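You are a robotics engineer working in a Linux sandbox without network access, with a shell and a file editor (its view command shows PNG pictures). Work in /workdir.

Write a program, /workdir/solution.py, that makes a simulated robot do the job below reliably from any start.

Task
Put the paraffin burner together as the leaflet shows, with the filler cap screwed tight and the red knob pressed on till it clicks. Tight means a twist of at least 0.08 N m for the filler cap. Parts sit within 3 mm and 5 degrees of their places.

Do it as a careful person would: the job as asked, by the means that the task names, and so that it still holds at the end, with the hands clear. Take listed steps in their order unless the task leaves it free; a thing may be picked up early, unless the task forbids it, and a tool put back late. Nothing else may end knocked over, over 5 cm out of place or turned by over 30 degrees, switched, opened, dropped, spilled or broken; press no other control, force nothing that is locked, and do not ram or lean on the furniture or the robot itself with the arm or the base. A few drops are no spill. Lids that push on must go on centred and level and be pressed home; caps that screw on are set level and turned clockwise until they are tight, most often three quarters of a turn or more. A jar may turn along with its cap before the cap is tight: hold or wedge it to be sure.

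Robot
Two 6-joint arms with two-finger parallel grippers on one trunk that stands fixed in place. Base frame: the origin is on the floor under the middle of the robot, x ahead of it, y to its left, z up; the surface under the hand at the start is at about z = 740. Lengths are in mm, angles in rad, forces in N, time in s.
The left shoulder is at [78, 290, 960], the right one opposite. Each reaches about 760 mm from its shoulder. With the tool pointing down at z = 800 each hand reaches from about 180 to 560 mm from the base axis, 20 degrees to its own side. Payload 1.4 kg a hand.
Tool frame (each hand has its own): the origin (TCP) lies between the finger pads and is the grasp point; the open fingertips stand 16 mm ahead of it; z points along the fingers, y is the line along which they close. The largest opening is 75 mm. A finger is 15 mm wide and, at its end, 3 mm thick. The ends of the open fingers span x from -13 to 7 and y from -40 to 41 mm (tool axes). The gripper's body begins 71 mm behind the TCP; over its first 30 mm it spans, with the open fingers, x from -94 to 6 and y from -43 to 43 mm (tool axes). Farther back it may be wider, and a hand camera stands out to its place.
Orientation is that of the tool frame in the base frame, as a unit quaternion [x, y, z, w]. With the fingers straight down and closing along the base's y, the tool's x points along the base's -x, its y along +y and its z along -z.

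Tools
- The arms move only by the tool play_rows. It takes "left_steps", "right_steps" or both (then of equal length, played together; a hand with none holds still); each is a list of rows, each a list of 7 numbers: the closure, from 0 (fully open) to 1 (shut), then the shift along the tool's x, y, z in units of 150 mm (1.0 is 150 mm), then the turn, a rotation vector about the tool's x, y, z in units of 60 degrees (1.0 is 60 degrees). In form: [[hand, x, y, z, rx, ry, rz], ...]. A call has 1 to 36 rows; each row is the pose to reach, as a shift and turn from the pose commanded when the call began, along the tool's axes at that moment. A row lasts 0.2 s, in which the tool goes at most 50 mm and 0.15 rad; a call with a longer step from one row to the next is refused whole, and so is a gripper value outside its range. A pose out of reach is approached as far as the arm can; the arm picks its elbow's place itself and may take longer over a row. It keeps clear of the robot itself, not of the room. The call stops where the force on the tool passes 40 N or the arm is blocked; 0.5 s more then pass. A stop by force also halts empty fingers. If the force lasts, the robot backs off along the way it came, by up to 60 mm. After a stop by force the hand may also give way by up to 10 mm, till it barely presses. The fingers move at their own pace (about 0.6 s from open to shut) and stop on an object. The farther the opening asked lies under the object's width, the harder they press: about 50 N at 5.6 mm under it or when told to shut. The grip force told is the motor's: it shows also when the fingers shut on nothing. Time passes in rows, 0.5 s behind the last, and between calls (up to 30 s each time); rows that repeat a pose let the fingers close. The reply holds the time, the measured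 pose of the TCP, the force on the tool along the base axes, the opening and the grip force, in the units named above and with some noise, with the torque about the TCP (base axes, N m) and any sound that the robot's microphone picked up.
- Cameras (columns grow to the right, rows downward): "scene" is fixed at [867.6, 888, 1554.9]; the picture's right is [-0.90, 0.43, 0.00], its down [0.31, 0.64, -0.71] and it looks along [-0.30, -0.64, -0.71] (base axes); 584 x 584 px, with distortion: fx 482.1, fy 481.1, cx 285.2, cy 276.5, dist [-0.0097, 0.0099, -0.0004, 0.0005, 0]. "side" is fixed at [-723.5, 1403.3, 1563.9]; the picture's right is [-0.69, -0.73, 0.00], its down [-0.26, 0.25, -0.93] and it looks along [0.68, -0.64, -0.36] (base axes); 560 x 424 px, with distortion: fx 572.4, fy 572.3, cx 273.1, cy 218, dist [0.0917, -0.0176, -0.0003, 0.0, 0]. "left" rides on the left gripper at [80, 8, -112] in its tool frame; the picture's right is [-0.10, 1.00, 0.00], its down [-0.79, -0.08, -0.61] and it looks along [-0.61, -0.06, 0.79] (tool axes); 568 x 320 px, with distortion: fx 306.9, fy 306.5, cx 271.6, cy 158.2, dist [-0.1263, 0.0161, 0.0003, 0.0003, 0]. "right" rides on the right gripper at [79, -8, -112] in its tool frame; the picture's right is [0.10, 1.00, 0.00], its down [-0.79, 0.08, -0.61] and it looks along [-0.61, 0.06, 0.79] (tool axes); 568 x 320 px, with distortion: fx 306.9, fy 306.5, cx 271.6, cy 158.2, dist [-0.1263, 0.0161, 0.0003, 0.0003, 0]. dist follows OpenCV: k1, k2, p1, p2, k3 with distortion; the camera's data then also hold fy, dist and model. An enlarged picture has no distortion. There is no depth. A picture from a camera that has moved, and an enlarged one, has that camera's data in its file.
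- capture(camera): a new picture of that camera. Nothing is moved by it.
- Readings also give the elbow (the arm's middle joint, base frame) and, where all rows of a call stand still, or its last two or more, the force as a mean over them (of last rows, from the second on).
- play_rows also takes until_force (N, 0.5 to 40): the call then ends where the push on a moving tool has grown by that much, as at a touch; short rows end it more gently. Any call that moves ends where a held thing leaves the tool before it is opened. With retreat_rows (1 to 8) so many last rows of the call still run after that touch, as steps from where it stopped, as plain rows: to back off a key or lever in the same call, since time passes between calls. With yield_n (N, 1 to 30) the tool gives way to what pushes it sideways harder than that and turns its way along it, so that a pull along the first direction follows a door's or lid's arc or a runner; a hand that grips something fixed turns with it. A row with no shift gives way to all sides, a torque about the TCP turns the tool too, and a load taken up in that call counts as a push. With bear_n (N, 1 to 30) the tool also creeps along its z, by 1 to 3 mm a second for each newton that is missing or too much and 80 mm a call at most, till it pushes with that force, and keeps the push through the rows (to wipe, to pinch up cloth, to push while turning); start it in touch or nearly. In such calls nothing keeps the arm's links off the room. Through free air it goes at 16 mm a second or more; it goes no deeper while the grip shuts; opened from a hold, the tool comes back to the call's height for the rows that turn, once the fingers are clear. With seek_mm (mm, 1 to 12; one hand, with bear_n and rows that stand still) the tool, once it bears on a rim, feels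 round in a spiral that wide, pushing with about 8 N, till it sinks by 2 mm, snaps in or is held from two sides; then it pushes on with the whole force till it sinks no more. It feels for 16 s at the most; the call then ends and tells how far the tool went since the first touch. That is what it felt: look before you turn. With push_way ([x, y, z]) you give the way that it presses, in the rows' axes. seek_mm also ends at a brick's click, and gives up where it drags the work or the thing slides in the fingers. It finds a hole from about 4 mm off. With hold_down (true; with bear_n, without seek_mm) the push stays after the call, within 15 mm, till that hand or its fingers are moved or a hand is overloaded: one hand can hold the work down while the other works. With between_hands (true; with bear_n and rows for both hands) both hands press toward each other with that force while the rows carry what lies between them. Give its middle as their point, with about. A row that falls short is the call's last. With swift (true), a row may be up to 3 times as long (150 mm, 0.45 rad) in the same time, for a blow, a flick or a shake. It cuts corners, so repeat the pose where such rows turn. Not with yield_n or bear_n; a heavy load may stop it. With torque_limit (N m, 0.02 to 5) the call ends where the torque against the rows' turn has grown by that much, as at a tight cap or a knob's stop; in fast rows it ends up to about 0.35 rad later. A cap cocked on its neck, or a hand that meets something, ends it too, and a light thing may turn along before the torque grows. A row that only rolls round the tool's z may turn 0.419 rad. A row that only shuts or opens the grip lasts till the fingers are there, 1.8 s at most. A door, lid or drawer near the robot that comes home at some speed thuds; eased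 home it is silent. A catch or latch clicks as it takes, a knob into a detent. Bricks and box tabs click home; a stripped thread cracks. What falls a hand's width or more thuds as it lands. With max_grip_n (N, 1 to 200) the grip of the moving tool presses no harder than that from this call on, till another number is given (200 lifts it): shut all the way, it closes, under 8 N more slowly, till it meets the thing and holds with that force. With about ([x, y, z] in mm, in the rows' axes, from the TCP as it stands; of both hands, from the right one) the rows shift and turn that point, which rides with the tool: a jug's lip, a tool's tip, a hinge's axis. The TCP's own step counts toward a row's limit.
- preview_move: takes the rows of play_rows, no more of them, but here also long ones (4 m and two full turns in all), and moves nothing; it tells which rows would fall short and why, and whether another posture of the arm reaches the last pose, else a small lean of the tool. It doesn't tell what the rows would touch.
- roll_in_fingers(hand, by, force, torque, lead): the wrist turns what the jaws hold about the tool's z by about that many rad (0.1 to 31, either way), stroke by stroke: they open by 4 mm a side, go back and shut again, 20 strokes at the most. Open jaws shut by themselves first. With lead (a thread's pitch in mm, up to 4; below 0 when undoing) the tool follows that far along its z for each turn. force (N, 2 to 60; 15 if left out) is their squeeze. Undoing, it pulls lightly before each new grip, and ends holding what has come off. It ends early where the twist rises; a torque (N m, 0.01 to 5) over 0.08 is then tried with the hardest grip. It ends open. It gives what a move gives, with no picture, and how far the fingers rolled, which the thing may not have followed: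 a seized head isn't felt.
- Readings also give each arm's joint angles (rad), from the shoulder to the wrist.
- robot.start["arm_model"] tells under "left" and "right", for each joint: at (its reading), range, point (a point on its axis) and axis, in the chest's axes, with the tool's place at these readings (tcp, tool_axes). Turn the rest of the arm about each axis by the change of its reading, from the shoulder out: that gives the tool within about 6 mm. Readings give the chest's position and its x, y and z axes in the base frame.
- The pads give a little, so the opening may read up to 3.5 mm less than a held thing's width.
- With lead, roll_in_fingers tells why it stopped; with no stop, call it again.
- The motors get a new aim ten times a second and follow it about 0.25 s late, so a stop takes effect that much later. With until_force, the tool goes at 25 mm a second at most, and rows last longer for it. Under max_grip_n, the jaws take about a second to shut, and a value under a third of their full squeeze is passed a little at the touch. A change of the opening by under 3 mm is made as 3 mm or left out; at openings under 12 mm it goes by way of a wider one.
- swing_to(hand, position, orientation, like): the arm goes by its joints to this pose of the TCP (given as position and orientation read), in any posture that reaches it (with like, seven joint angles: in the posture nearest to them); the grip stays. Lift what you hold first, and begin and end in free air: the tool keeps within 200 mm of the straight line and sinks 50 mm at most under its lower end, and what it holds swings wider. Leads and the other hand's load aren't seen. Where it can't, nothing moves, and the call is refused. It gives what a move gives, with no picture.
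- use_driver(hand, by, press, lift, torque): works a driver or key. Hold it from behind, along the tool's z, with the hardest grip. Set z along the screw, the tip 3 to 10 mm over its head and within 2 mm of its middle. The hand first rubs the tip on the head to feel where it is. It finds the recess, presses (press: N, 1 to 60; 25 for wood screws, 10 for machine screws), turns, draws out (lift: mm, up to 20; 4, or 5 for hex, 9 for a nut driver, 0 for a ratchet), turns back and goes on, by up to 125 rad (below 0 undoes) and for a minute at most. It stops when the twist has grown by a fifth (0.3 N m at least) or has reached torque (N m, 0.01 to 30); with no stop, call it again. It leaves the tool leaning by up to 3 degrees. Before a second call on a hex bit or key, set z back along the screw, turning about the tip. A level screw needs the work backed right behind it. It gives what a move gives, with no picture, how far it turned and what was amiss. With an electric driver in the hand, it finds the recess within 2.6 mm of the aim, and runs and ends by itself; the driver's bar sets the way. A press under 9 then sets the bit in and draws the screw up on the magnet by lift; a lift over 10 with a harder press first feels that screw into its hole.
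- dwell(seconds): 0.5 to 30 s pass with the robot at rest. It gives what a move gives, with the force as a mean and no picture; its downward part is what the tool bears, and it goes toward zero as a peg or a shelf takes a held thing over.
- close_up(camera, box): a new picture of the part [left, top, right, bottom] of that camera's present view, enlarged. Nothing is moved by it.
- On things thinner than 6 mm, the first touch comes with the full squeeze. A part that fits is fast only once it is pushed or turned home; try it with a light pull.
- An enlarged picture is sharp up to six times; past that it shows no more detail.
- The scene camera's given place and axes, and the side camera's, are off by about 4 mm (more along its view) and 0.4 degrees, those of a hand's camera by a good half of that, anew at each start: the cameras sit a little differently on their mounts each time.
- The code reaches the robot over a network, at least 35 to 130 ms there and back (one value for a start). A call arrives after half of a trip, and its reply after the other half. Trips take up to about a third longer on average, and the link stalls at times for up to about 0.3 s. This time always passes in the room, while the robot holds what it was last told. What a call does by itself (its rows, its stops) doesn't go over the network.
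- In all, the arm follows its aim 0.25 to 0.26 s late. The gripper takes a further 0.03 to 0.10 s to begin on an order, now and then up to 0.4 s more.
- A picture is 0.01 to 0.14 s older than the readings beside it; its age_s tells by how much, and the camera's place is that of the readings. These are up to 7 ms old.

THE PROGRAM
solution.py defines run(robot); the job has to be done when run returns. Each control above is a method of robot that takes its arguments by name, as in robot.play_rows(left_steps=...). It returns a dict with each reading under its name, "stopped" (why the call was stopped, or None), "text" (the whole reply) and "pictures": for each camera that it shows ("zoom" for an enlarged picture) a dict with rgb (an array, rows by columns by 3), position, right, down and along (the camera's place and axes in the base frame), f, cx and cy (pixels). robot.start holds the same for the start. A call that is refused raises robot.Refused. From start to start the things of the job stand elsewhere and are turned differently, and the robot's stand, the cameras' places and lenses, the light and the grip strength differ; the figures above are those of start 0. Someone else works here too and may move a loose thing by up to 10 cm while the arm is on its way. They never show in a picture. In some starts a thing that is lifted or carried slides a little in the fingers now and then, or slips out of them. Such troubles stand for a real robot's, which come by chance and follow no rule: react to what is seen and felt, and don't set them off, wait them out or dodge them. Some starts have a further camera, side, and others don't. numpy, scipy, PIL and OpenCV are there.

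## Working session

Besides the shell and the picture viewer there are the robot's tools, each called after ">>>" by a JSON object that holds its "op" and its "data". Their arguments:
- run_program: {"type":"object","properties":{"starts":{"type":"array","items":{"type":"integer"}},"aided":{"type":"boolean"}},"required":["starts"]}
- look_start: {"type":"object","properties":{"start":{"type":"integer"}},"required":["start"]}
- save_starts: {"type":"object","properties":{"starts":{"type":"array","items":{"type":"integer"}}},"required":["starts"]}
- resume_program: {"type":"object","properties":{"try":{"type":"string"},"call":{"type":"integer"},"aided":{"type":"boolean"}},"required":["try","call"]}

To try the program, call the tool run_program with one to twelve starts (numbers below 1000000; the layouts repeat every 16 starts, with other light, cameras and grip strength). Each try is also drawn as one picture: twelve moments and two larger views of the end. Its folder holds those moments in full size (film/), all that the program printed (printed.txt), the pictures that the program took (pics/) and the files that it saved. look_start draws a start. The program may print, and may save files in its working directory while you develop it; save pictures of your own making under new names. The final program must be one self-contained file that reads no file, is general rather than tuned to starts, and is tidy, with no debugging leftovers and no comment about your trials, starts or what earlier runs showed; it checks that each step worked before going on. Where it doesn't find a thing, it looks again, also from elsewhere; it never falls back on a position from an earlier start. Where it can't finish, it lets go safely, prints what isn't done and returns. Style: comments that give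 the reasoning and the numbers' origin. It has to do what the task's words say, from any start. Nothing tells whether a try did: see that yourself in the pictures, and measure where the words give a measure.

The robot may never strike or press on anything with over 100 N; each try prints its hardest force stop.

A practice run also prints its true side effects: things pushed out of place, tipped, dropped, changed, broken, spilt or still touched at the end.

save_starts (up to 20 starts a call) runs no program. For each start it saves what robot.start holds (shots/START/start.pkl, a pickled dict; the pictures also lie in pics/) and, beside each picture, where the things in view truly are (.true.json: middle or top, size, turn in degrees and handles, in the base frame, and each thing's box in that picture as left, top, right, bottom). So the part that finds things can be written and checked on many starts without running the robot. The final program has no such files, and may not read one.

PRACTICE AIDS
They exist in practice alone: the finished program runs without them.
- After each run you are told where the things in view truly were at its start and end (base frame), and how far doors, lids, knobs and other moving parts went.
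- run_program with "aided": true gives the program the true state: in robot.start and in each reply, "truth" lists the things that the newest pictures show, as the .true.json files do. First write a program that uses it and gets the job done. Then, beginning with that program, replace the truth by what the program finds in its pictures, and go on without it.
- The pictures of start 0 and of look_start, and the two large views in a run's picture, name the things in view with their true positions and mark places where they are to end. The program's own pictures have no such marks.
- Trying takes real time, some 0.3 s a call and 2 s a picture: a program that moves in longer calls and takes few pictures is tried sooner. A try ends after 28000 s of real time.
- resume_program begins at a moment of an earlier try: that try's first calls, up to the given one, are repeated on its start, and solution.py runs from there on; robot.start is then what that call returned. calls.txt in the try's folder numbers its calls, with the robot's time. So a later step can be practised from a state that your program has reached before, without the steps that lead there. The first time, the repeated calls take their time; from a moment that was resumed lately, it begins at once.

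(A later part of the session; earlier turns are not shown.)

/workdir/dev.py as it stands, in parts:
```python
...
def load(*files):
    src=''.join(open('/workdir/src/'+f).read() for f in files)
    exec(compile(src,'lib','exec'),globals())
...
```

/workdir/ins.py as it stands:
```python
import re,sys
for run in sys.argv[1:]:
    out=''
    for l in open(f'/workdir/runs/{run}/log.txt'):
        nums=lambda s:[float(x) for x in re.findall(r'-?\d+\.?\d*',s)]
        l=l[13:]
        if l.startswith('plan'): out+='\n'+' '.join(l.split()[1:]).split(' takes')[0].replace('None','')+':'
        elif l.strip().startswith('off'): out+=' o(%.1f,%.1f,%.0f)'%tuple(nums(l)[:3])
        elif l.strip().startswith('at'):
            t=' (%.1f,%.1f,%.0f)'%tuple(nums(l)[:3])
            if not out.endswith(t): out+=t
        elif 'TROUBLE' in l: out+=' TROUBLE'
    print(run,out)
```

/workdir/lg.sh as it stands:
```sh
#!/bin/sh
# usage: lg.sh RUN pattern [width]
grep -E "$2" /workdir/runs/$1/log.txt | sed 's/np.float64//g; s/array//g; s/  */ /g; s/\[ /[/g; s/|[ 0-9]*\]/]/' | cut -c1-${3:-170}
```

```bash
cd /workdir; cat src/b_vis.py; cat dev.py; cat sheet.py
```

```text
# ---------------------------------------------------------------- shapes

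class Shape:
    """A rigid set of turned bodies and blocks, with just enough to predict its edges and to keep clear of it."""

    def __init__(self, rings=(), circles=(), walls=(), lines=(), solids=()):
        self.rings = np.reshape(rings, (-1, 6))       # x, y, inner r, outer r, z0, z1: what hides things
        self.circles = np.reshape(circles, (-1, 4))   # x, y, z, r: creases that show as edges
        self.walls = np.reshape(walls, (-1, 5))       # x, y, r, z0, z1: cylinders that show an outline
        self.lines = np.reshape(lines, (-1, 6))       # both ends of a straight crease
        self.solids = np.reshape(solids, (-1, 7))     # middle, half sides and rounding of upright boxes

    def __add__(self, other):
        return Shape(*(np.vstack(pair) for pair in zip(vars(self).values(), vars(other).values())))

    def at(self, x=0.0, y=0.0, z=0.0):
        return Shape(self.rings + [x, y, 0, 0, z, z], self.circles + [x, y, z, 0],
                     self.walls + [x, y, 0, z, z], self.lines + [x, y, z, x, y, z], self.solids + [x, y, z, 0, 0, 0, 0])

    def boxes(self):
        """The corners of a box round each solid."""
        signs = np.array([(x, y, z) for x in (-1, 1) for y in (-1, 1) for z in (-1, 1)])
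        return self.solids[:, None, :3] + signs * (self.solids[:, 3:6] + self.solids[:, 6:] * [1, 1, 0])[:, None]

    def distance(self, points):
        """From each point to the nearest solid; negative inside."""
        d = np.abs(points[:, None] - self.solids[:, :3]) - self.solids[:, 3:6]
        out = np.hypot(np.maximum(d[..., 0], 0), np.maximum(d[..., 1], 0)) - self.solids[:, 6]
        inside = np.minimum(np.maximum(out, d[..., 2]), 0)
        return (np.hypot(np.maximum(out, 0), np.maximum(d[..., 2], 0)) + inside).min(1)

    def hides(self, points, eye, shrink=0.25):
        """Which points lie behind one of the rings, seen from eye."""
        if not len(self.rings):
            return np.zeros(len(points), bool)
        x, y, inner, outer, z0, z1 = self.rings.T[:, :, None]
        d = eye - points
        dz = np.where(np.abs(d[:, 2]) < 1e-6, 1e-6, d[:, 2])
        ta, tb = (z0 + shrink - points[:, 2]) / dz, (z1 - shrink - points[:, 2]) / dz
        t0, t1 = np.maximum(np.minimum(ta, tb), 0), np.minimum(np.maximum(ta, tb), 1)
        px, py = points[:, 0] - x, points[:, 1] - y

        def radius(t):
            return np.hypot(px + t * d[:, 0], py + t * d[:, 1])
        nearest = np.clip(-(px * d[:, 0] + py * d[:, 1]) / (d[:, 0] ** 2 + d[:, 1] ** 2 + 1e-9), t0, t1)
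        farthest = np.maximum(radius(t0), radius(t1))
        return ((t1 > t0) & (radius(nearest) < outer - shrink) & (farthest > inner + shrink)).any(0)

    def samples(self, eye, spacing):
        """Points along all edges, as seen from eye, and their tangents."""
        out = []
        for x, y, z, r in self.circles:
            n = int(np.clip(6.3 * r / spacing, 12, 120))
            a = (np.arange(n) + 0.5) * 2 * np.pi / n
            c, s = np.cos(a), np.sin(a)
            out.append((np.c_[x + r * c, y + r * s, np.full(n, z)], np.c_[-s, c, 0 * a]))
        straight = list(self.lines)
        for x, y, r, z0, z1 in self.walls:
            toward, half = np.arctan2(eye[1] - y, eye[0] - x), np.arccos(min(r / np.hypot(eye[0] - x, eye[1] - y), 1))
            for a in (toward - half, toward + half):
                straight.append([x + r * np.cos(a), y + r * np.sin(a), z0, x + r * np.cos(a), y + r * np.sin(a), z1])
        for line in np.reshape(straight, (-1, 2, 3)):
            n = int(np.linalg.norm(line[1] - line[0]) / spacing) + 1
            t = (np.arange(n)[:, None] + 0.5) / n
            out.append((line[0] + t * (line[1] - line[0]), np.tile(unit(line[1] - line[0]), (n, 1))))
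        return np.vstack([p for p, _ in out]), np.vstack([t for _, t in out])


def turned(levels, creases):
    """A turned body from its levels (z, bore radius, outer radius), foot first, and its creases (z, r)."""
    rings, walls, solids = [], [], []
    for (z0, in0, out0), (z1, in1, out1) in zip(levels, levels[1:]):
        if z1 > z0:
            n = 1 if (in0, out0) == (in1, out1) else int(np.ceil((z1 - z0) / 2))
            for k in range(n):
                t = np.array([k, k + 1]) / n
                bore = max(in0 + t * (in1 - in0))
                rings.append([0, 0, bore or -1, min(out0 + t * (out1 - out0)), *(z0 + t * (z1 - z0))])
            if out0 == out1 and z1 - z0 > 3:
                walls.append([0, 0, out0, z0 + 0.5, z1 - 0.5])
            solids.append([0, 0, (z0 + z1) / 2, 0, 0, (z1 - z0) / 2, max(out0, out1)])
    return Shape(rings, [(0, 0, z, r) for z, r in creases], walls, solids=solids)


def block(low, high):
    return Shape(solids=np.r_[np.add(low, high) / 2, np.subtract(high, low) / 2, 0])


# ---------------------------------------------------------------- pictures

class View:
    """One picture with its camera; T is the camera's pose in the frame that things are sought in."""

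    def __init__(self, picture, frame=np.eye(4)):
        axes = np.c_[picture["right"], picture["down"], picture["along"]]
        self.T = inv(frame) @ pose(picture["position"], Rotation.from_matrix(axes).as_matrix())
        self.f = np.array([picture["f"], picture.get("fy", picture["f"])])
        self.c = np.array([picture["cx"], picture["cy"]])
        self.rgb = np.ascontiguousarray(picture["rgb"])
        if "dist" in picture:
            K = np.array([[self.f[0], 0, self.c[0]], [0, self.f[1], self.c[1]], [0, 0, 1]])
            self.rgb = cv2.undistort(self.rgb, K, np.asarray(picture["dist"], float))
        self.size = np.array(self.rgb.shape[1::-1])
        self.free = np.ones(self.rgb.shape[:2], np.uint8)
        self.hiders = {}
        self.cache = {}

    def project(self, points):
        """Pixels and depths of points given in the frame."""
        p = (np.asarray(points, float) - self.T[:3, 3]) @ self.T[:3, :3]
        return p[..., :2] / np.maximum(p[..., 2:], 1.0) * self.f + self.c, p[..., 2]

    def ray(self, uv):
        xy = (np.asarray(uv, float) - self.c) / self.f
        return unit(np.concatenate([xy, np.ones_like(xy[..., :1])], -1)) @ self.T[:3, :3].T

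    def at_height(self, uv, z):
        d = self.ray(uv)
        return self.T[:3, 3] + d * ((z - self.T[2, 3]) / d[..., 2:])

    def sees(self, uv, border=2):
        ok = ((uv >= border) & (uv <= self.size - 1 - border)).all(-1)
        ij = np.clip(np.round(uv).astype(int), 0, self.size - 1)
        return ok & (self.free[ij[..., 1], ij[..., 0]] > 0)

    def shows(self, point, beyond=0.0):
        """Whether a point is in the picture, or less than so many mm beyond its sides."""
        uv, depth = self.project(point)
        return depth > 60 and (np.abs(uv - self.size / 2) < self.size / 2 + beyond * self.f / depth).all()

    def unhidden(self, points):
        """Which points no known thing stands in front of."""
        keep = np.ones(len(points), bool)
        for thing, P in self.hiders.items():
            keep[keep] = ~thing.shape.hides(apply(inv(P), points[keep]), apply(inv(P), self.T[:3, 3]), -1.0)
        return keep

    def colours(self, points):
        """Logarithms of the colours at those points that show."""
        uv, depth = self.project(points)
        keep = self.sees(uv) & (depth > 20)
        if keep.any():
            keep[keep] = self.unhidden(points[keep])
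        return np.log(self.rgb[tuple(uv[keep].round().astype(int).T[::-1])] + 10.0)

    def mask(self, corners, grow=0.0):
        """Leave out the part of the picture that a convex body covers, and grow mm more."""
        ahead = self.project(corners)[1] - 25
        cuts = [a + (b - a) * s / (s - t) for a, s in zip(corners, ahead) for b, t in zip(corners, ahead) if s > 0 > t]
        if ahead.max() > 0:
            uv, depth = self.project(np.vstack([corners[ahead > 0]] + cuts))
            hull = cv2.convexHull(uv.astype(np.int32))
            cv2.fillConvexPoly(self.free, hull, 0)
            cv2.polylines(self.free, [hull], True, 0, int(np.clip(2 * grow * self.f[0] / depth.mean(), 1, 200)))

    def green(self):
        """The same view with only what is green in it: green is about 1.6 times red on the tank, 0.9 on the table."""
        view, image = copy.copy(self), np.log(cv2.GaussianBlur(self.rgb, (0, 0), 1.0) + 10.0)
        view.rgb, view.cache = 200 * np.clip((image[..., 1] - image[..., 0] - 0.1) / 0.15, 0, 1)[..., None] * np.ones(3), {}
        return view

    def slopes(self, shrink, blur):
        """Colour gradients at a reduced size, in units of the faintest step that stands out from the grain.

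        They are taken of the logarithm, so that dim and bright light give the same contrast.
        """
        if (shrink, blur) not in self.cache:
            w, h = self.size // shrink
            image = np.log(self.rgb[:h * shrink, :w * shrink].astype(np.float32) + 30)
            image = cv2.GaussianBlur(cv2.resize(image, (w, h), interpolation=cv2.INTER_AREA), (0, 0), blur)
            gx, gy = (cv2.Sobel(image, cv2.CV_32F, *d, scale=max(blur, 0.8) * 2.5 / 8) for d in ((1, 0), (0, 1)))
            faint = float(np.clip(3.5 * np.percentile(np.linalg.norm(gx, axis=2), 30), 0.025, 0.06))
            self.cache[shrink, blur] = gx / faint, gy / faint
        return self.cache[shrink, blur]

    def edge_maps(self, shrink):
        """Edge strength in eight directions, less what clutter gives in any direction; ninth, where the view is free."""
        if shrink not in self.cache:
            gx, gy = self.slopes(shrink, 0.4)
            free = cv2.resize(self.free, gx.shape[1::-1], interpolation=cv2.INTER_NEAREST)
            slope = [np.linalg.norm(gx * np.cos(a) + gy * np.sin(a), axis=2) for a in np.arange(8) * np.pi / 8]
            maps = [cv2.GaussianBlur(clarity(slope[k] / 1.5, slope[k - 4] / 1.5), (0, 0), 0.6) for k in range(8)]
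            clutter = cv2.GaussianBlur(np.mean(maps, 0), (0, 0), 2.5)
            self.cache[shrink] = np.pad(np.array([(m - clutter) * free for m in maps] + [free]), ((0, 0), (1, 1), (1, 1)))
        return self.cache[shrink]

    def edges(self, shape, T, spacing, beyond=False):
        """A shape's edge points that show (or lie beyond the picture): in its frame, in pixels, and their normals."""
        eye = apply(inv(T), self.T[:3, 3])
        points, tangents = shape.samples(eye, spacing)
        uv, depth = self.project(apply(T, points))
        keep = (self.sees(uv) | beyond) & (depth > 20)
        keep[keep] = ~shape.hides(points[keep], eye)
        keep[keep] = self.unhidden(apply(T, points[keep]))
        points, uv = points[keep], uv[keep]
        along = self.project(apply(T, points + 0.1 * tangents[keep]))[0] - uv
        return points, uv, unit(along[:, ::-1] * [1, -1] + 1e-12)


def clarity(across, along):
    """0 to 1: how clearly there is an edge in the expected direction, from the slopes across and along it."""
    step = np.maximum(across - 1.5 * along, 0)
    return step ** 2 / (step ** 2 + 1)


def find_edges(view, uv, normal, reach):
    """Offset of the nearest clear edge along each normal, within reach pixels, and its weight."""
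    blur = 1.0 if reach < 5 else 1.5 if reach < 12 else 2.5
    step = blur / 2
    offsets = np.arange(-int(reach / step) - 1, int(reach / step) + 2) * step
    grid = uv[:, None] + offsets[None, :, None] * normal[:, None]
    # The mean of three places along the edge has less grain.
    beside = 2 * blur * normal[:, None, ::-1] * [1, -1]
    gx, gy = (np.mean([cv2.remap(g, (grid + k * beside).astype(np.float32), None, cv2.INTER_CUBIC) for k in (-1, 0, 1)], 0)
              for g in view.slopes(1, blur))
    nx, ny = normal.T[:, :, None, None]
    across, along = np.linalg.norm(gx * nx + gy * ny, axis=2) * view.sees(grid, 1), np.linalg.norm(gx * ny - gy * nx, axis=2)
    left, mid, right = across[:, :-2], across[:, 1:-1], across[:, 2:]
    weight = clarity(mid, along[:, 1:-1]) * ((mid >= left) & (mid > right) & (left * right > 0))
    best = np.argmax(weight * np.exp(-2 * (offsets[1:-1] / reach) ** 2), 1)
    left, mid, right, weight = (a[np.arange(len(uv)), best] for a in (left, mid, right, weight))
    peak = np.clip(0.5 * (left - right) / np.minimum(left - 2 * mid + right, -1e-9), -1, 1)
    return offsets[1:-1][best] + step * peak, weight


def moved(T, twist):
    """T after a shift and a turn, both along its own axes."""
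    return T @ pose(twist[:3], rot(twist[3:]))


def twist_between(A, B):
    D = inv(A) @ B
    return np.r_[D[:3, 3], rotvec(D[:3, :3])]


def spread(shift, tilt, spin, pivot=(0, 0, 0)):
    """Covariance of a pose from its doubts: in mm at the pivot, in degrees about level axes and about its own z."""
    lever = np.eye(6)
    lever[:3, 3:] = np.cross(np.eye(3), pivot)
    doubts = np.r_[np.broadcast_to(shift, 3), np.radians(np.r_[np.broadcast_to(tilt, 2), spin])]
    return (lever * doubts ** 2) @ lever.T


class Fit:
    def __init__(self, T, support=0.0, count=0, cov=None):
        self.T, self.support, self.count, self.cov = T, support, count, cov


def refine(views, shape, T, expected, cov, reaches=(1.5, 1.0, 0.6, 0.6), spacing=2.0):
    """Pull the shape's edges onto the picture's, within a shrinking reach (mm); expected and cov are the prior."""
    prior = np.linalg.inv(cov)
    for reach in reaches:
        found = []
        for view in views:
            points, uv, normal = view.edges(shape, T, spacing)
            if len(points):
                depth = view.project(apply(T, points))[1]
                pixels = max(reach * view.f[0] / np.median(depth), 2.0)
                offset, weight = find_edges(view, uv, normal, pixels)
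                found.append((view, points, uv + offset[:, None] * normal, normal, weight, pixels))
        if not found:
            return Fit(T)
        for _ in range(3):
            H, g, hits = prior.copy(), prior @ twist_between(T, expected), []
            for view, points, target, normal, weight, pixels in found:
                uv, depth = view.project(apply(T, points))
                miss = ((target - uv) * normal).sum(1)
                n = normal * view.f / depth[:, None]
                pull = np.c_[n, -(n * (uv - view.c) / view.f).sum(1)] @ view.T[:3, :3].T @ T[:3, :3]
                J = np.c_[pull, np.cross(points, pull)]
                hits.append(weight / (1 + (miss / (0.4 * pixels)) ** 2) ** 2)
                w = hits[-1] / pixels ** 2
                H += J.T @ (J * w[:, None])
                g += J.T @ (w * miss)
            T = moved(T, np.linalg.solve(H, g))
    hits = np.concatenate(hits)
    return Fit(T, float(hits.mean()), len(hits), np.linalg.inv(H))


def scan(views, shape, T, shifts, grain):
    """For each shift of T, how well the shape's edges lie on those of the pictures, to within about grain mm."""
    total, seen, count = np.zeros(len(shifts)), np.zeros(len(shifts)), 1
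    for view in views:
        points, _, normal = view.edges(shape, T, 3 * grain, beyond=True)
        if len(points):
            keep = np.linspace(0, len(points) - 1, min(len(points), 300)).astype(int)
            p = apply(inv(view.T) @ T, points[keep]).astype(np.float32)
            shrink = max(1, int(round(grain * view.f[0] / np.median(p[:, 2]))))
            maps = view.edge_maps(shrink)
            x, y, z = p.T[:, None] + (shifts @ view.T[:3, :3]).astype(np.float32).T[:, :, None]
            u, v = (np.clip((a / np.maximum(z, 1) * float(f) + float(c + 0.5)) / shrink + 1, 0, n - 1).astype(np.int32)
                    for a, f, c, n in zip((x, y), view.f, view.c, maps.shape[:0:-1]))
            direction = np.round(heading_of(normal[keep].T) * 8 / np.pi).astype(int) % 8
            total += maps[direction, v, u].sum(1)
            seen += maps[8, v, u].sum(1)
            count = max(count, len(keep))
    return total / (seen + count)      # as if one more view had shown nothing: that tells against what is barely seen


def lattice(reach, grain):
    """Points grain apart in an ellipsoid with these half axes."""
    reach = np.broadcast_to(reach, 3)
    axes = [np.arange(-int(r / grain), int(r / grain) + 1) * grain for r in reach]
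    points = np.stack(np.meshgrid(*axes), -1).reshape(-1, 3)
    return points[np.linalg.norm(points / np.maximum(reach, 1e-6), axis=1) < 1.15]


def peaks(scores, points, apart, count):
    """Indices of the best scores whose points are apart from each other."""
    found, scores = [], scores.copy()
    while len(found) < count and scores.max() > 0:
        found.append(np.argmax(scores))
        scores[np.linalg.norm(points - points[found[-1]], axis=1) < apart] = 0
    return found


def locate(views, shape, T, reach, cov, variants=(np.eye(4),), grain=0.8, tries=3):
    """The best fit of a shape within reach mm (along its axes) of T, or of one of these variants of T."""
    shifts, found = lattice(reach, grain) @ T[:3, :3].T, []
    for V in variants:
        scores = scan(views, shape, T @ V, shifts, grain)
        found += [(scores[k], pose(shifts[k]) @ T @ V) for k in peaks(scores, shifts, 3 * grain, tries)]
    found.sort(key=lambda guess: -guess[0])
    reaches = [r for r in (6.0, 4.0, 2.5) if r <= 2 * grain] + [1.5, 1.0, 0.6, 0.6]
    fits = [refine(views, shape, G, T, cov, reaches) for _, G in found[:tries]]
    return max(fits, key=lambda fit: fit.support, default=Fit(T))


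def tint(views, shape, T, floor):
    """A shape's colour against that of the table round it, as logarithms: brightness, red and blue less green."""
    circle = np.c_[np.cos(np.arange(16) * np.pi / 8), np.sin(np.arange(16) * np.pi / 8), np.zeros(16)]
    core = apply(T, np.vstack([[x, y, z] + circle * (max(inner, 0) + outer) / 2 for x, y, inner, outer, z0, z1 in shape.rings
                               for z in np.linspace(z0, z1, int((z1 - z0) * outer / 150) + 3)[1:-1]]))
    middle = core.mean(0)
    table = [*middle[:2], floor] + circle * (1.5 * np.linalg.norm(core - middle, axis=1).max() + 15)
    pairs = [(view.colours(core), view.colours(table)) for view in views if view.shows(middle, 60)]
    colours = [np.median(own, 0) - np.median(ground, 0) for own, ground in pairs if len(own) > len(core) / 3 and len(ground) > 3]
    red, green, blue = np.median(colours, 0) if colours else np.full(3, np.nan)
    return np.array([(red + green + blue) / 3, red - green, blue - green])


def sweep(views, shape, centre, reach, grain, variants=(np.eye(4),)):
    """Poses that suit a shape on the level of centre and within reach mm of it, each after its score.

    A shape looks much the same anywhere in a tile of 30 grains, so its edges are worked out once for each tile.
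    """
    shifts = np.stack(np.meshgrid(*[np.arange(-15, 16) * grain] * 2, [0]), -1).reshape(-1, 3)
    found = []
    for tile in centre + lattice([reach + 10, reach + 10, 0], 30 * grain):
        near = [view for view in views if view.shows(tile + 20 * UP, 23 * grain)]
        for V in variants if near else ():
            scores = scan(near, shape, pose(tile) @ V, shifts, grain)
            found += [(scores[k], pose(tile + shifts[k]) @ V) for k in peaks(scores, shifts, 7 * grain, 2)]
    return found


def best_apart(found, apart, count):
    """The best of some scored poses that are apart from each other."""
    scores, places = np.array([0.0] + [s for s, _ in found]), np.array([np.zeros(3)] + [T[:3, 3] for _, T in found])
    return [found[k - 1] for k in peaks(scores, places, apart, count)]
import pickle, glob, json, time, sys
def load(*files):
    src=''.join(open('/workdir/src/'+f).read() for f in files)
    exec(compile(src,'lib','exec'),globals())
load('a_kin.py','b_vis.py','c_parts.py','d_cal.py')
np.set_printoptions(precision=2,suppress=True,linewidth=200)
def draw(view,items,scale=1,gamma=.7,crop=None):
    im=(255*(view.rgb[:,:,::-1]/255.)**gamma).astype(np.uint8)
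    im=cv2.resize(im,None,fx=scale,fy=scale,interpolation=cv2.INTER_CUBIC)
    al=[]
    for it in items:
        shape,T=it[:2]; col=it[2] if len(it)>2 else (255,0,255)
        uv=view.edges(shape,T,2.0)[1]; al.append(uv)
        for u,v in (uv+.5)*scale-.5: cv2.circle(im,(int(round(u*4)),int(round(v*4))),3,col,-1,cv2.LINE_AA,2)
    if crop and len(np.vstack(al)):
        a=np.vstack(al)*scale; c=(a.min(0)+a.max(0))/2; h=(a.max(0)-a.min(0)).max()*.56
        s=crop/2/h
        im=cv2.warpAffine(im,np.array([[s,0,crop/2-c[0]*s],[0,s,crop/2-c[1]*s]]),(crop,crop),flags=cv2.INTER_AREA)
    return im
def grid(ims,n,name='a'):
    h=max(i.shape[0] for i in ims); w=max(i.shape[1] for i in ims)
    ims=[np.pad(i,((0,h-i.shape[0]),(0,w-i.shape[1]),(0,0))) for i in ims]
    while len(ims)%n: ims.append(ims[0]*0)
    cv2.imwrite(f'/workdir/v/{name}.png',np.vstack([np.hstack(ims[i:i+n]) for i in range(0,len(ims),n)]))
def pics(run): return [l for l in pickle.load(open(f'/workdir/runs/{run}/log.pkl','rb')) if l['kind']=='pic']
def tpose(t): return pose([t["centre"][0],t["centre"][1],t["foot_top_z"][0]],yawed(np.radians(t["yaw"]+(30 if "tank" in t["name"] or "stand" in t["name"] else 0))))
def locate0(view,shape,T,reach=30,cov=None,scales=(-.06,0,.06),spins=(0,),grain=1.2,top=4,**kw):
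    cov=spread(20,5,5) if cov is None else cov
    eye=view.T[:3,3]; C=[]
    for s in scales:
      for sp in spins:
        T1=T@pose(R=yawed(sp)); T1[:3,3]+=s*(T[:3,3]-eye)
        for sc,a,b,mid in slide(view,shape,T1,reach,grain,2):
            T2=T1.copy(); T2[:3,3]+=(b-a)*np.linalg.norm(mid-eye)
            R=rot(np.cross(a,b)); T3=pose(eye+R@(T1[:3,3]-eye),R@T1[:3,:3])
            C.append((sc,T3))
    C.sort(key=lambda c:-c[0])
    F=[refine([view],shape,c[1],T,cov,reaches=(4,2.5,1.5,1,.6,.4,.4),**kw) for c in C[:top]]
    return max(F,key=lambda f:f.support)
def bundle(make,par,free,obs,reach=.5,iters=6,verbose=True,prior=None):
    """obs: list of [view,T]; fits the free parameters and all poses"""
    for it in range(iters):
        shape=make(par); n=len(free)
        Hs=np.zeros((n,n)); gs=np.zeros(n); sup=[]
        for o in obs:
            view,T=o[:2]; cov=o[2] if len(o)>2 else spread(20,5,5)
            f=refine([view],shape,T,o[3] if len(o)>3 else T,cov,reaches=(reach,)); o[1]=T=f.T; sup.append(f.support)
            eye=apply(inv(T),view.T[:3,3])
            pts,uv,normal,edge=edges_id(view,shape,T,1.5)
            depth=view.project(apply(T,pts))[1]; px=max(reach*view.f[0]/np.median(depth),2.)
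            off,w=find_edges(view,uv,normal,px); w=w/(1+(off/(.4*px))**2)**2/px**2
            nn=normal*view.f/depth[:,None]
            pull=np.c_[nn,-(nn*(uv-view.c)/view.f).sum(1)]@view.T[:3,:3].T@T[:3,:3]
            J=np.c_[pull,np.cross(pts,pull)]
            A=np.zeros((len(pts),n)); nc=len(shape.circles); nl=len(shape.lines)
            for k,name in enumerate(free):
                s2=make({**par,name:par[name]+1e-3})
                dc=(s2.circles-shape.circles)/1e-3; dw=(s2.walls-shape.walls)/1e-3; dl=(s2.lines-shape.lines)/1e-3
                d=np.zeros_like(pts); m=edge<nc; e=edge[m]
                d[m]=dc[e,:3]+dc[e,3:]*np.c_[unit(pts[m,:2]-shape.circles[e,:2]),np.zeros(m.sum())]
                m=(edge>=nc)&(edge<nc+nl); e=edge[m]-nc; d[m]=(dl[e,:3]+dl[e,3:])/2
                m=edge>=nc+nl; e=(edge[m]-nc-nl)//2
                d[m,:2]=dw[e,:2]+dw[e,2:3]*unit(pts[m,:2]-shape.walls[e,:2])
                A[:,k]=(d*pull).sum(1)
            Hp=J.T@(J*w[:,None])+np.linalg.inv(cov); B=A.T@(J*w[:,None]); K=B@np.linalg.inv(Hp)
            Hs+=A.T@(A*w[:,None])-K@B.T; gs+=A.T@(w*off)-K@(J.T@(w*off)+(np.linalg.inv(cov)@twist_between(T,o[3]) if len(o)>3 else 0))
        d=np.linalg.solve(Hs+np.eye(n)*.5,gs)
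        for k,name in enumerate(free): par[name]+=d[k]
    if verbose: print('support',np.mean(sup).round(3),{k:round(float(par[k]),2) for k in free})
    return par
def edge_stats(shape,obs,reach=.6):
    S={}
    for o in obs:
        view,T=o[:2]
        pts,uv,normal,edge=edges_id(view,shape,T,1.5)
        depth=view.project(apply(T,pts))[1]; k=view.f[0]/np.median(depth); px=max(reach*k,2.)
        off,w=find_edges(view,uv,normal,px)
        for e in np.unique(edge): S.setdefault(e,[]).append(np.c_[off[edge==e]/k,w[edge==e]])
    nc=len(shape.circles); nl=len(shape.lines)
    for e in sorted(S):
        a=np.vstack(S[e]); d=shape.circles[e] if e<nc else shape.lines[e-nc] if e<nc+nl else shape.walls[(e-nc-nl)//2]
        if e>=nc+nl and (e-nc-nl)%2: continue
        print(e,d,len(a),'w %.2f  mean %.2f rms %.2f'%(a[:,1].mean(),np.average(a[:,0],weights=a[:,1]+1e-9),np.sqrt(np.average(a[:,0]**2,weights=a[:,1]+1e-9))))
class _T: pass
def mkshape(d): return Shape(**d)
def load_note(run,n):
    r=pickle.load(open(f'/workdir/runs/{run}/n{n:03d}.pkl','rb')); V=[]
    for d in r['views']:
        v=View.__new__(View); v.T=d['T']; v.f=d['f']; v.c=d['c']; v.rgb=cv2.imdecode(d['rgb'],1); v.free=cv2.imdecode(d['free'],0)
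        v.size=np.array(v.rgb.shape[1::-1]); v.cache={}; v.hiders={}
        for name,s,P in d['hiders']:
            t=_T(); t.name=name; t.shape=mkshape(s); v.hiders[t]=P
        V.append(v)
    return r['tag'],V,[(mkshape(s),T) for s,T in r['items']],r['rest']
def notes(run): return sorted(int(f[-7:-4]) for f in glob.glob(f'/workdir/runs/{run}/n*.pkl'))
def drop(view,name):
    view.hiders={t:P for t,P in view.hiders.items() if t.name!=name}; return view

def edges_id(view,shape,T,sp):
    pts,uv,normal=view.edges(shape,T,sp); eye=apply(inv(T),view.T[:3,3])
    allp=[];ids=[];k=0
    for key in ('circles','lines','walls'):
        for row in getattr(shape,key):
            p=Shape(**{key:row}).samples(eye,sp)[0]
            if key=='walls':
                h=len(p)//2; ids+= [k]*h+[k+1]*h; k+=2
            else: ids+=[k]*len(p); k+=1
            allp.append(p)
    from scipy.spatial import cKDTree
    edge=np.array(ids)[cKDTree(np.vstack(allp)).query(pts)[1]] if len(pts) else np.zeros(0,int)
    return pts,uv,normal,edge
import cv2,numpy as np,sys
# usage: sheet.py ncols scale RUN:n,n,n RUN:n ...   (every view of a note is one tile)
n=int(sys.argv[1]); s=float(sys.argv[2]); ims=[]
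for a in sys.argv[3:]:
    r,ks=a.split(':'); r=r.replace('_','_start')
    for k in ks.split(','):
        im=cv2.imread(f'/workdir/runs/{r}/n{int(k):03d}.jpg')
        ims+=[cv2.resize(t,None,fx=s,fy=s,interpolation=cv2.INTER_AREA) for t in np.split(im,im.shape[1]//852,1)]
while len(ims)%n: ims.append(ims[0]*0)
cv2.imwrite('/workdir/v/a.png',np.vstack([np.hstack(ims[i:i+n]) for i in range(0,len(ims),n)]))
```

```bash
cd /workdir; ls runs | tail -12; python3 ins.py 015_start32 015_start34 015_start39 015_start42; ./lg.sh 015_start32 "plan|TROUBLE|width|tank" 200 | tail -22; ./lg.sh 015_start34 "plan|TROUBLE|width" 200 | tail -16
```

```text
012_start22
013_start22
014_start32
014_start33
014_start35
014_start37
014_start41
014_start43
015_start32
015_start34
015_start39
015_start42
015_start32 
knob 5.05 left 0.0 : o(-1.8,-0.5,20) o(-1.4,0.8,7) o(0.4,1.1,4) o(0.5,-0.8,3) (0.5,-0.8,15) (-0.4,0.9,4) (-1.4,0.5,3) (-1.3,-0.6,2) (-1.7,-0.3,0)
filler cap 6.27 left 10.0 : o(0.1,3.7,21) o(-0.5,1.9,6) o(-1.9,-3.5,3) o(-0.8,-0.4,4) (-0.8,-0.4,16) (-0.3,-0.1,6) (-0.7,-1.2,6)
wick 3.71 left 20.0 : o(-1.1,-1.9,30) o(-1.3,0.9,7) o(1.1,0.6,5) o(-0.1,0.9,4) (-0.1,0.9,43) (0.2,0.2,26) (-0.1,0.9,-0) (0.3,-0.2,-1)
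collar 6.62 left 20.0 : o(4.9,0.8,17) o(-1.7,0.9,12) o(-2.1,-2.7,5) o(-0.9,-0.1,4) (-0.9,-0.1,48) (-0.2,-0.3,32) (-0.4,0.2,-0) (0.2,-0.2,-1)
narrow tube 4.4 left 52.0 : o(2.3,3.7,15) o(-2.0,0.2,10) o(-1.3,-3.0,3) o(-0.4,0.1,5) (-0.4,0.1,14) (-0.8,0.2,1) (-0.4,-0.5,0)
wide tube 2.82 left 20.0 : o(2.6,-0.7,87) o(-1.1,1.8,3) o(0.2,-1.1,3) o(0.1,1.2,6) o(-2.7,-0.8,4) (-2.7,-0.8,12) (-2.6,-0.6,-1) (-2.2,-1.8,-2)
jacket 8.33 right 68.0 : TROUBLE TROUBLE TROUBLE TROUBLE TROUBLE TROUBLE
015_start34 
knob 5.55 left 10.0 : o(0.6,-2.0,21) o(0.2,-0.2,4) (0.2,-0.2,15) (0.7,0.5,9) (0.6,-0.2,1) (0.7,-0.7,0) (-0.3,-0.7,-1) (0.6,-1.8,-3) (-0.0,-2.4,-4)
filler cap 6.81 left 20.0 : o(2.7,-0.7,20) o(0.8,0.4,7) (0.8,0.4,19) (1.4,1.1,7) (1.2,-0.6,5)
wick 14.28 right 10.0 [390.51 43.51]: TROUBLE TROUBLE TROUBLE TROUBLE TROUBLE TROUBLE
015_start39 
knob 6.3 left 36.0 : o(2.2,2.0,21) o(-0.4,0.3,6) (-0.4,0.3,18) (1.2,1.1,9) (-1.6,2.1,0) (-2.1,4.8,-2) (-4.3,3.8,-3) (-5.7,6.7,-7)
filler cap 7.17 left 28.0 : o(-2.0,-2.5,21) o(0.1,0.6,5) (0.1,0.6,17) (1.1,-0.2,7) (0.0,-0.4,5)
wick 5.12 right 52.0 : o(0.0,2.5,31) o(-0.8,4.2,3) o(-0.2,-3.1,1) o(0.9,-0.2,9) (0.9,-0.2,48) (2.6,0.5,37) (2.9,1.6,35) (11.9,6.4,27) (13.7,6.2,28) (14.3,6.5,28) (15.1,7.7,27) (13.8,8.9,27) (12.6,9.5,24) o(19.2,9.8,-17) TROUBLE o(-4.4,3.1,21) o(0.4,5.0,15) o(4.3,-4.9,15) o(6.4,1.3,15) o(4.1,3.5,15) (4.1,3.5,54) (12.1,6.8,32) (12.2,7.2,29) (17.6,9.9,24) (19.1,10.8,23) (21.3,11.7,23) (20.5,11.9,23) (18.6,11.8,18) o(20.6,10.2,-16) TROUBLE o(-4.8,2.3,20) TROUBLE o(-5.7,2.4,21) TROUBLE o(-5.6,2.3,21) TROUBLE o(-5.5,2.3,23) TROUBLE
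015_start42 
knob 6.29 left 20.0 : o(-4.3,2.3,16) o(1.0,-0.1,11) (1.0,-0.1,22) (1.4,0.1,9) (-0.8,-1.3,0) (-0.2,-2.4,-1) (-0.8,-4.6,-3) (-1.5,-4.7,-5) (-2.2,-6.9,-8)
filler cap 6.56 left 10.0 : o(0.8,1.3,20) o(0.7,1.4,6) o(-1.6,0.6,4) o(0.5,0.6,6) (0.5,0.6,18) (0.7,-0.1,5) (0.6,-0.3,5)
wick 3.59 left 10.0 : o(2.6,-2.6,32) o(0.1,0.1,6) (0.1,0.1,45) (-0.5,-0.0,26) (-0.5,0.6,-1) (0.2,0.0,-2)
collar 6.0 left 0.0 : TROUBLE
collar 6.49 left 0.0 : o(-0.4,-2.7,20) o(0.1,1.2,4) o(-0.8,-0.1,7) (-0.8,-0.1,51) (-0.2,-1.9,31) (-2.8,-0.9,-1) (-1.0,-1.3,-2)
narrow tube 2.63 left 10.0 : o(4.3,-1.3,17) o(-1.6,1.4,10) o(-3.0,0.0,4) o(-0.4,-0.6,4) (-0.4,-0.6,13) (-0.2,-0.3,0) (0.3,-0.7,-0)
wide tube 2.93 left 20.0 : o(-0.9,-3.5,88) o(1.5,2.7,3) o(-1.1,0.9,5) o(-0.8,-1.4,2) o(1.2,1.5,6) (1.2,1.5,14) (0.9,1.7,-1) (1.1,0.6,-1)
jacket 14.88 right 44.0 [358.86 54.16]:
jacket 3.97 left 20.0 : o(0.8,-2.5,19) o(0.1,-0.7,5) (0.1,-0.7,91) (-0.6,-1.2,73) (-0.5,-0.2,-1) (-0.1,-1.3,-2)
spreader 26.97 right 28.0 [399.22 49.93]: TROUBLE
spreader 26.96 right 28.0 [399.7 49.86]:
spreader 10.86 left 10.0 : o(3.7,-1.4,24) o(-1.1,-0.6,6) o(-4.0,-0.0,1) o(-0.7,-0.2,2) (-0.7,-0.2,12) (-0.3,-0.8,0) (-0.1,-1.3,-1)
leg 3.04 left 28.0 : o(0.9,-2.9,13) o(-0.9,-0.4,6) (-0.9,-0.4,30) (-0.2,0.1,15) (0.0,0.4,-1) (1.3,-2.2,-4)
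leg 3.28 left 44.0 : o(-1.2,-0.9,19) o(-0.7,-0.7,4) (-0.7,-0.7,28) (-0.9,3.1,18) (0.2,5.0,-4) (-0.5,3.7,-5)
leg 3.78 left 52.0 : o(2.7,0.5,17) o(-1.5,1.2,9) o(-2.1,-0.9,3) o(0.2,-0.1,4) (0.2,-0.1,28) (1.8,4.6,14) (2.2,5.5,-0) (3.2,4.1,-2)
pot stand 7.22 left 10.0 : o(-2.3,-5.2,12) o(-0.1,0.1,5) (-0.1,0.1,17) (1.3,-0.1,-1) (2.5,1.8,-4)
[836] plan narrow tube 4.4 left 52.0 None takes 0.83 mounts 1.87
[891] width 28.8 19.3 [-0.44 0.35 -0.3 0. -0.68 -0.34]
[902] tank [501.53 252.73 739.57] -2.56 [0, 0, 0, 0, 0, 0, 0, 0, 0, 0, 0, 0, 0, 1, 1, 1, 1, 1] 127.99
[943] TRUTH ((([0., 0., 1.]), 0), 'tank', ([499., 243.]), -148)
[943] plan wide tube 2.82 left 20.0 None takes 0.67 mounts 2.07
[958] width 50.6 17.9 [1.43 -0.39 0.98 0.22 -0.05 0.04]
[962] tank [501.53 253.01 739.53] -2.56 [0, 0, 0, 0, 0, 0, 0, 0, 0, 0, 0, 0, 0, 1, 1, 1, 1, 1, 1] 130.57
[1002] TRUTH ((([0., 0., 0.]), 0), 'tank', ([499., 243.]), -148)
[1002] plan jacket 8.33 right 68.0 None takes 2.02 mounts 2.61
[1022] width 58.8 18.2 [-0.81 0.66 -2.58 -0.05 -0.02 0.21]
[1029] tank [501.92 252.94 739.45] -2.56 [0, 0, 0, 0, 0, 0, 0, 0, 0, 0, 0, 0, 0, 1, 1, 1, 1, 1, 1, 1] 135.18
[1034] TROUBLE jacket there is no way to bring the jacket to its place
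[1038] tank [502.09 252.96 739.43] -2.56 [0, 0, 0, 0, 0, 0, 0, 0, 0, 0, 0, 0, 0, 1, 1, 1, 1, 1, 1, 1, 1] 139.28
[1042] TROUBLE jacket there is no way to bring the jacket to its place
[1047] tank [502.19 253.11 739.39] -2.56 [0, 0, 0, 0, 0, 0, 0, 0, 0, 0, 0, 0, 0, 1, 1, 1, 1, 1, 1, 1, 1, 1] 142.9
[1051] TROUBLE jacket there is no way to bring the jacket to its place
[1055] tank [502.22 253.12 739.37] -2.56 [0, 0, 0, 0, 0, 0, 0, 0, 0, 0, 0, 0, 0, 1, 1, 1, 1, 1, 1, 1, 1, 1, 1] 144.11
[1060] TROUBLE jacket there is no way to bring the jacket to its place
[1064] tank [502.27 253.08 739.37] -2.56 [0, 0, 0, 0, 0, 0, 0, 0, 0, 0, 0, 0, 0, 1, 1, 1, 1, 1, 1, 1, 1, 1, 1, 1] 145.33
[1069] TROUBLE jacket there is no way to bring the jacket to its place
[1073] tank [502.32 253.08 739.36] -2.56 [0, 0, 0, 0, 0, 0, 0, 0, 0, 0, 0, 0, 0, 1, 1, 1, 1, 1, 1, 1, 1, 1, 1, 1, 1] 146.16
[1078] TROUBLE jacket there is no way to bring the jacket to its place
[264] plan knob 5.55 left 10.0 None takes 2.8 mounts 2.7
[278] width 24.8 36.3 [1.24 -0.4 0.27 0.06 0.23 0.01]
[332] plan filler cap 6.81 left 20.0 None takes 3.28 mounts 3.19
[374] width 31.1 16.7 [-2.94 1.04 0.16 -0.31 -0.41 -0.12]
[579] plan wick 14.28 right 10.0 [390.51 43.51] takes 2.77 mounts 2.74
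[603] width 37.4 17.2 [-0.95 -0.39 3.24 -0.04 -0.22 -0.14]
[611] TROUBLE wick there is no way to set the wick down
[616] TROUBLE wick there is no way to bring the wick to its place
[618] TROUBLE wick there is no way to bring the wick to its place
[620] TROUBLE wick there is no way to bring the wick to its place
[622] TROUBLE wick there is no way to bring the wick to its place
[624] TROUBLE wick there is no way to bring the wick to its place
```

```bash
cd /workdir; ls runs/015_start42 | grep -v '^n[0-9]'; cat runs/015_start42/calls.txt | tail -3
```

```text
calls.txt
film
film.png
log.txt
pics
printed.txt
solution.py
671 1695.7 s capture
672 1700.7 s play_rows
673 1708.1 s play_rows
```

```bash
cd /workdir; ls -la exp | cut -c25-; ls shots | tr '\n' ' '; python3 - <<'E'
import pickle
L=pickle.load(open('layouts.pkl','rb')); print(type(L), len(L))
k=list(L)[0] if isinstance(L,dict) else 0
print(L[k] if not isinstance(L[k],list) else L[k][:3])
E
```

```text
t 4096 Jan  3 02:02 .
t 4096 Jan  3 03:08 ..
t  405 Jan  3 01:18 al.py
t 1116 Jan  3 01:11 alb.py
t 2187 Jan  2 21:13 base.py
t 2532 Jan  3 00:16 calfit.py
t 1084 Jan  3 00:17 calfit2.py
t 1037 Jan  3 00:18 calfit3.py
t 3082 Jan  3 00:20 calfit4.py
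t 3144 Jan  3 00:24 calfit5.py
t 3179 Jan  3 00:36 calfit6.py
t 1074 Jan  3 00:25 caltest.py
t  775 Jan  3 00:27 caltest2.py
t 3499 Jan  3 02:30 dbg.py
t 1140 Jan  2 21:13 e1.py
t 1605 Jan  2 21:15 e2.py
t 2485 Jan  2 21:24 e3.py
t 6018 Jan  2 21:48 e4.py
t 8714 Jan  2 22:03 e5.py
t 1752 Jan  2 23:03 e6.py
t 2179 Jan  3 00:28 e7.py
t 1332 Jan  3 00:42 e8.py
t  462 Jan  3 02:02 e9.py
t 1567 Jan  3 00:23 maps.py
t 8894 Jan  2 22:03 old_hands.py
0 1 10 11 12 13 14 15 2 3 4 5 6 7 8 9 <class 'dict'> 16
[{'name': 'paraffin burner tank', 'centre': [503.0, 240.0, 791.0], 'size': [180.0, 180.0, 103.0], 'yaw': -175.0, 'tilt': 0, 'foot_top_z': [740.0, 843.0], 'box': [282, 95, 416, 216]}, {'name': 'burner wick', 'centre': [573.0, 100.0, 762.0], 'size': [38.0, 38.0, 44.0], 'yaw': 11.0, 'tilt': 0, 'foot_top_z': [740.0, 784.0], 'box': [244, 187, 270, 224]}, {'name': 'burner collar', 'centre': [400.0, -119.0, 758.0], 'size': [60.0, 60.0, 36.0], 'yaw': 132.0, 'tilt': 0, 'foot_top_z': [740.0, 776.0], 'box': [49, 108, 100, 156]}]
```

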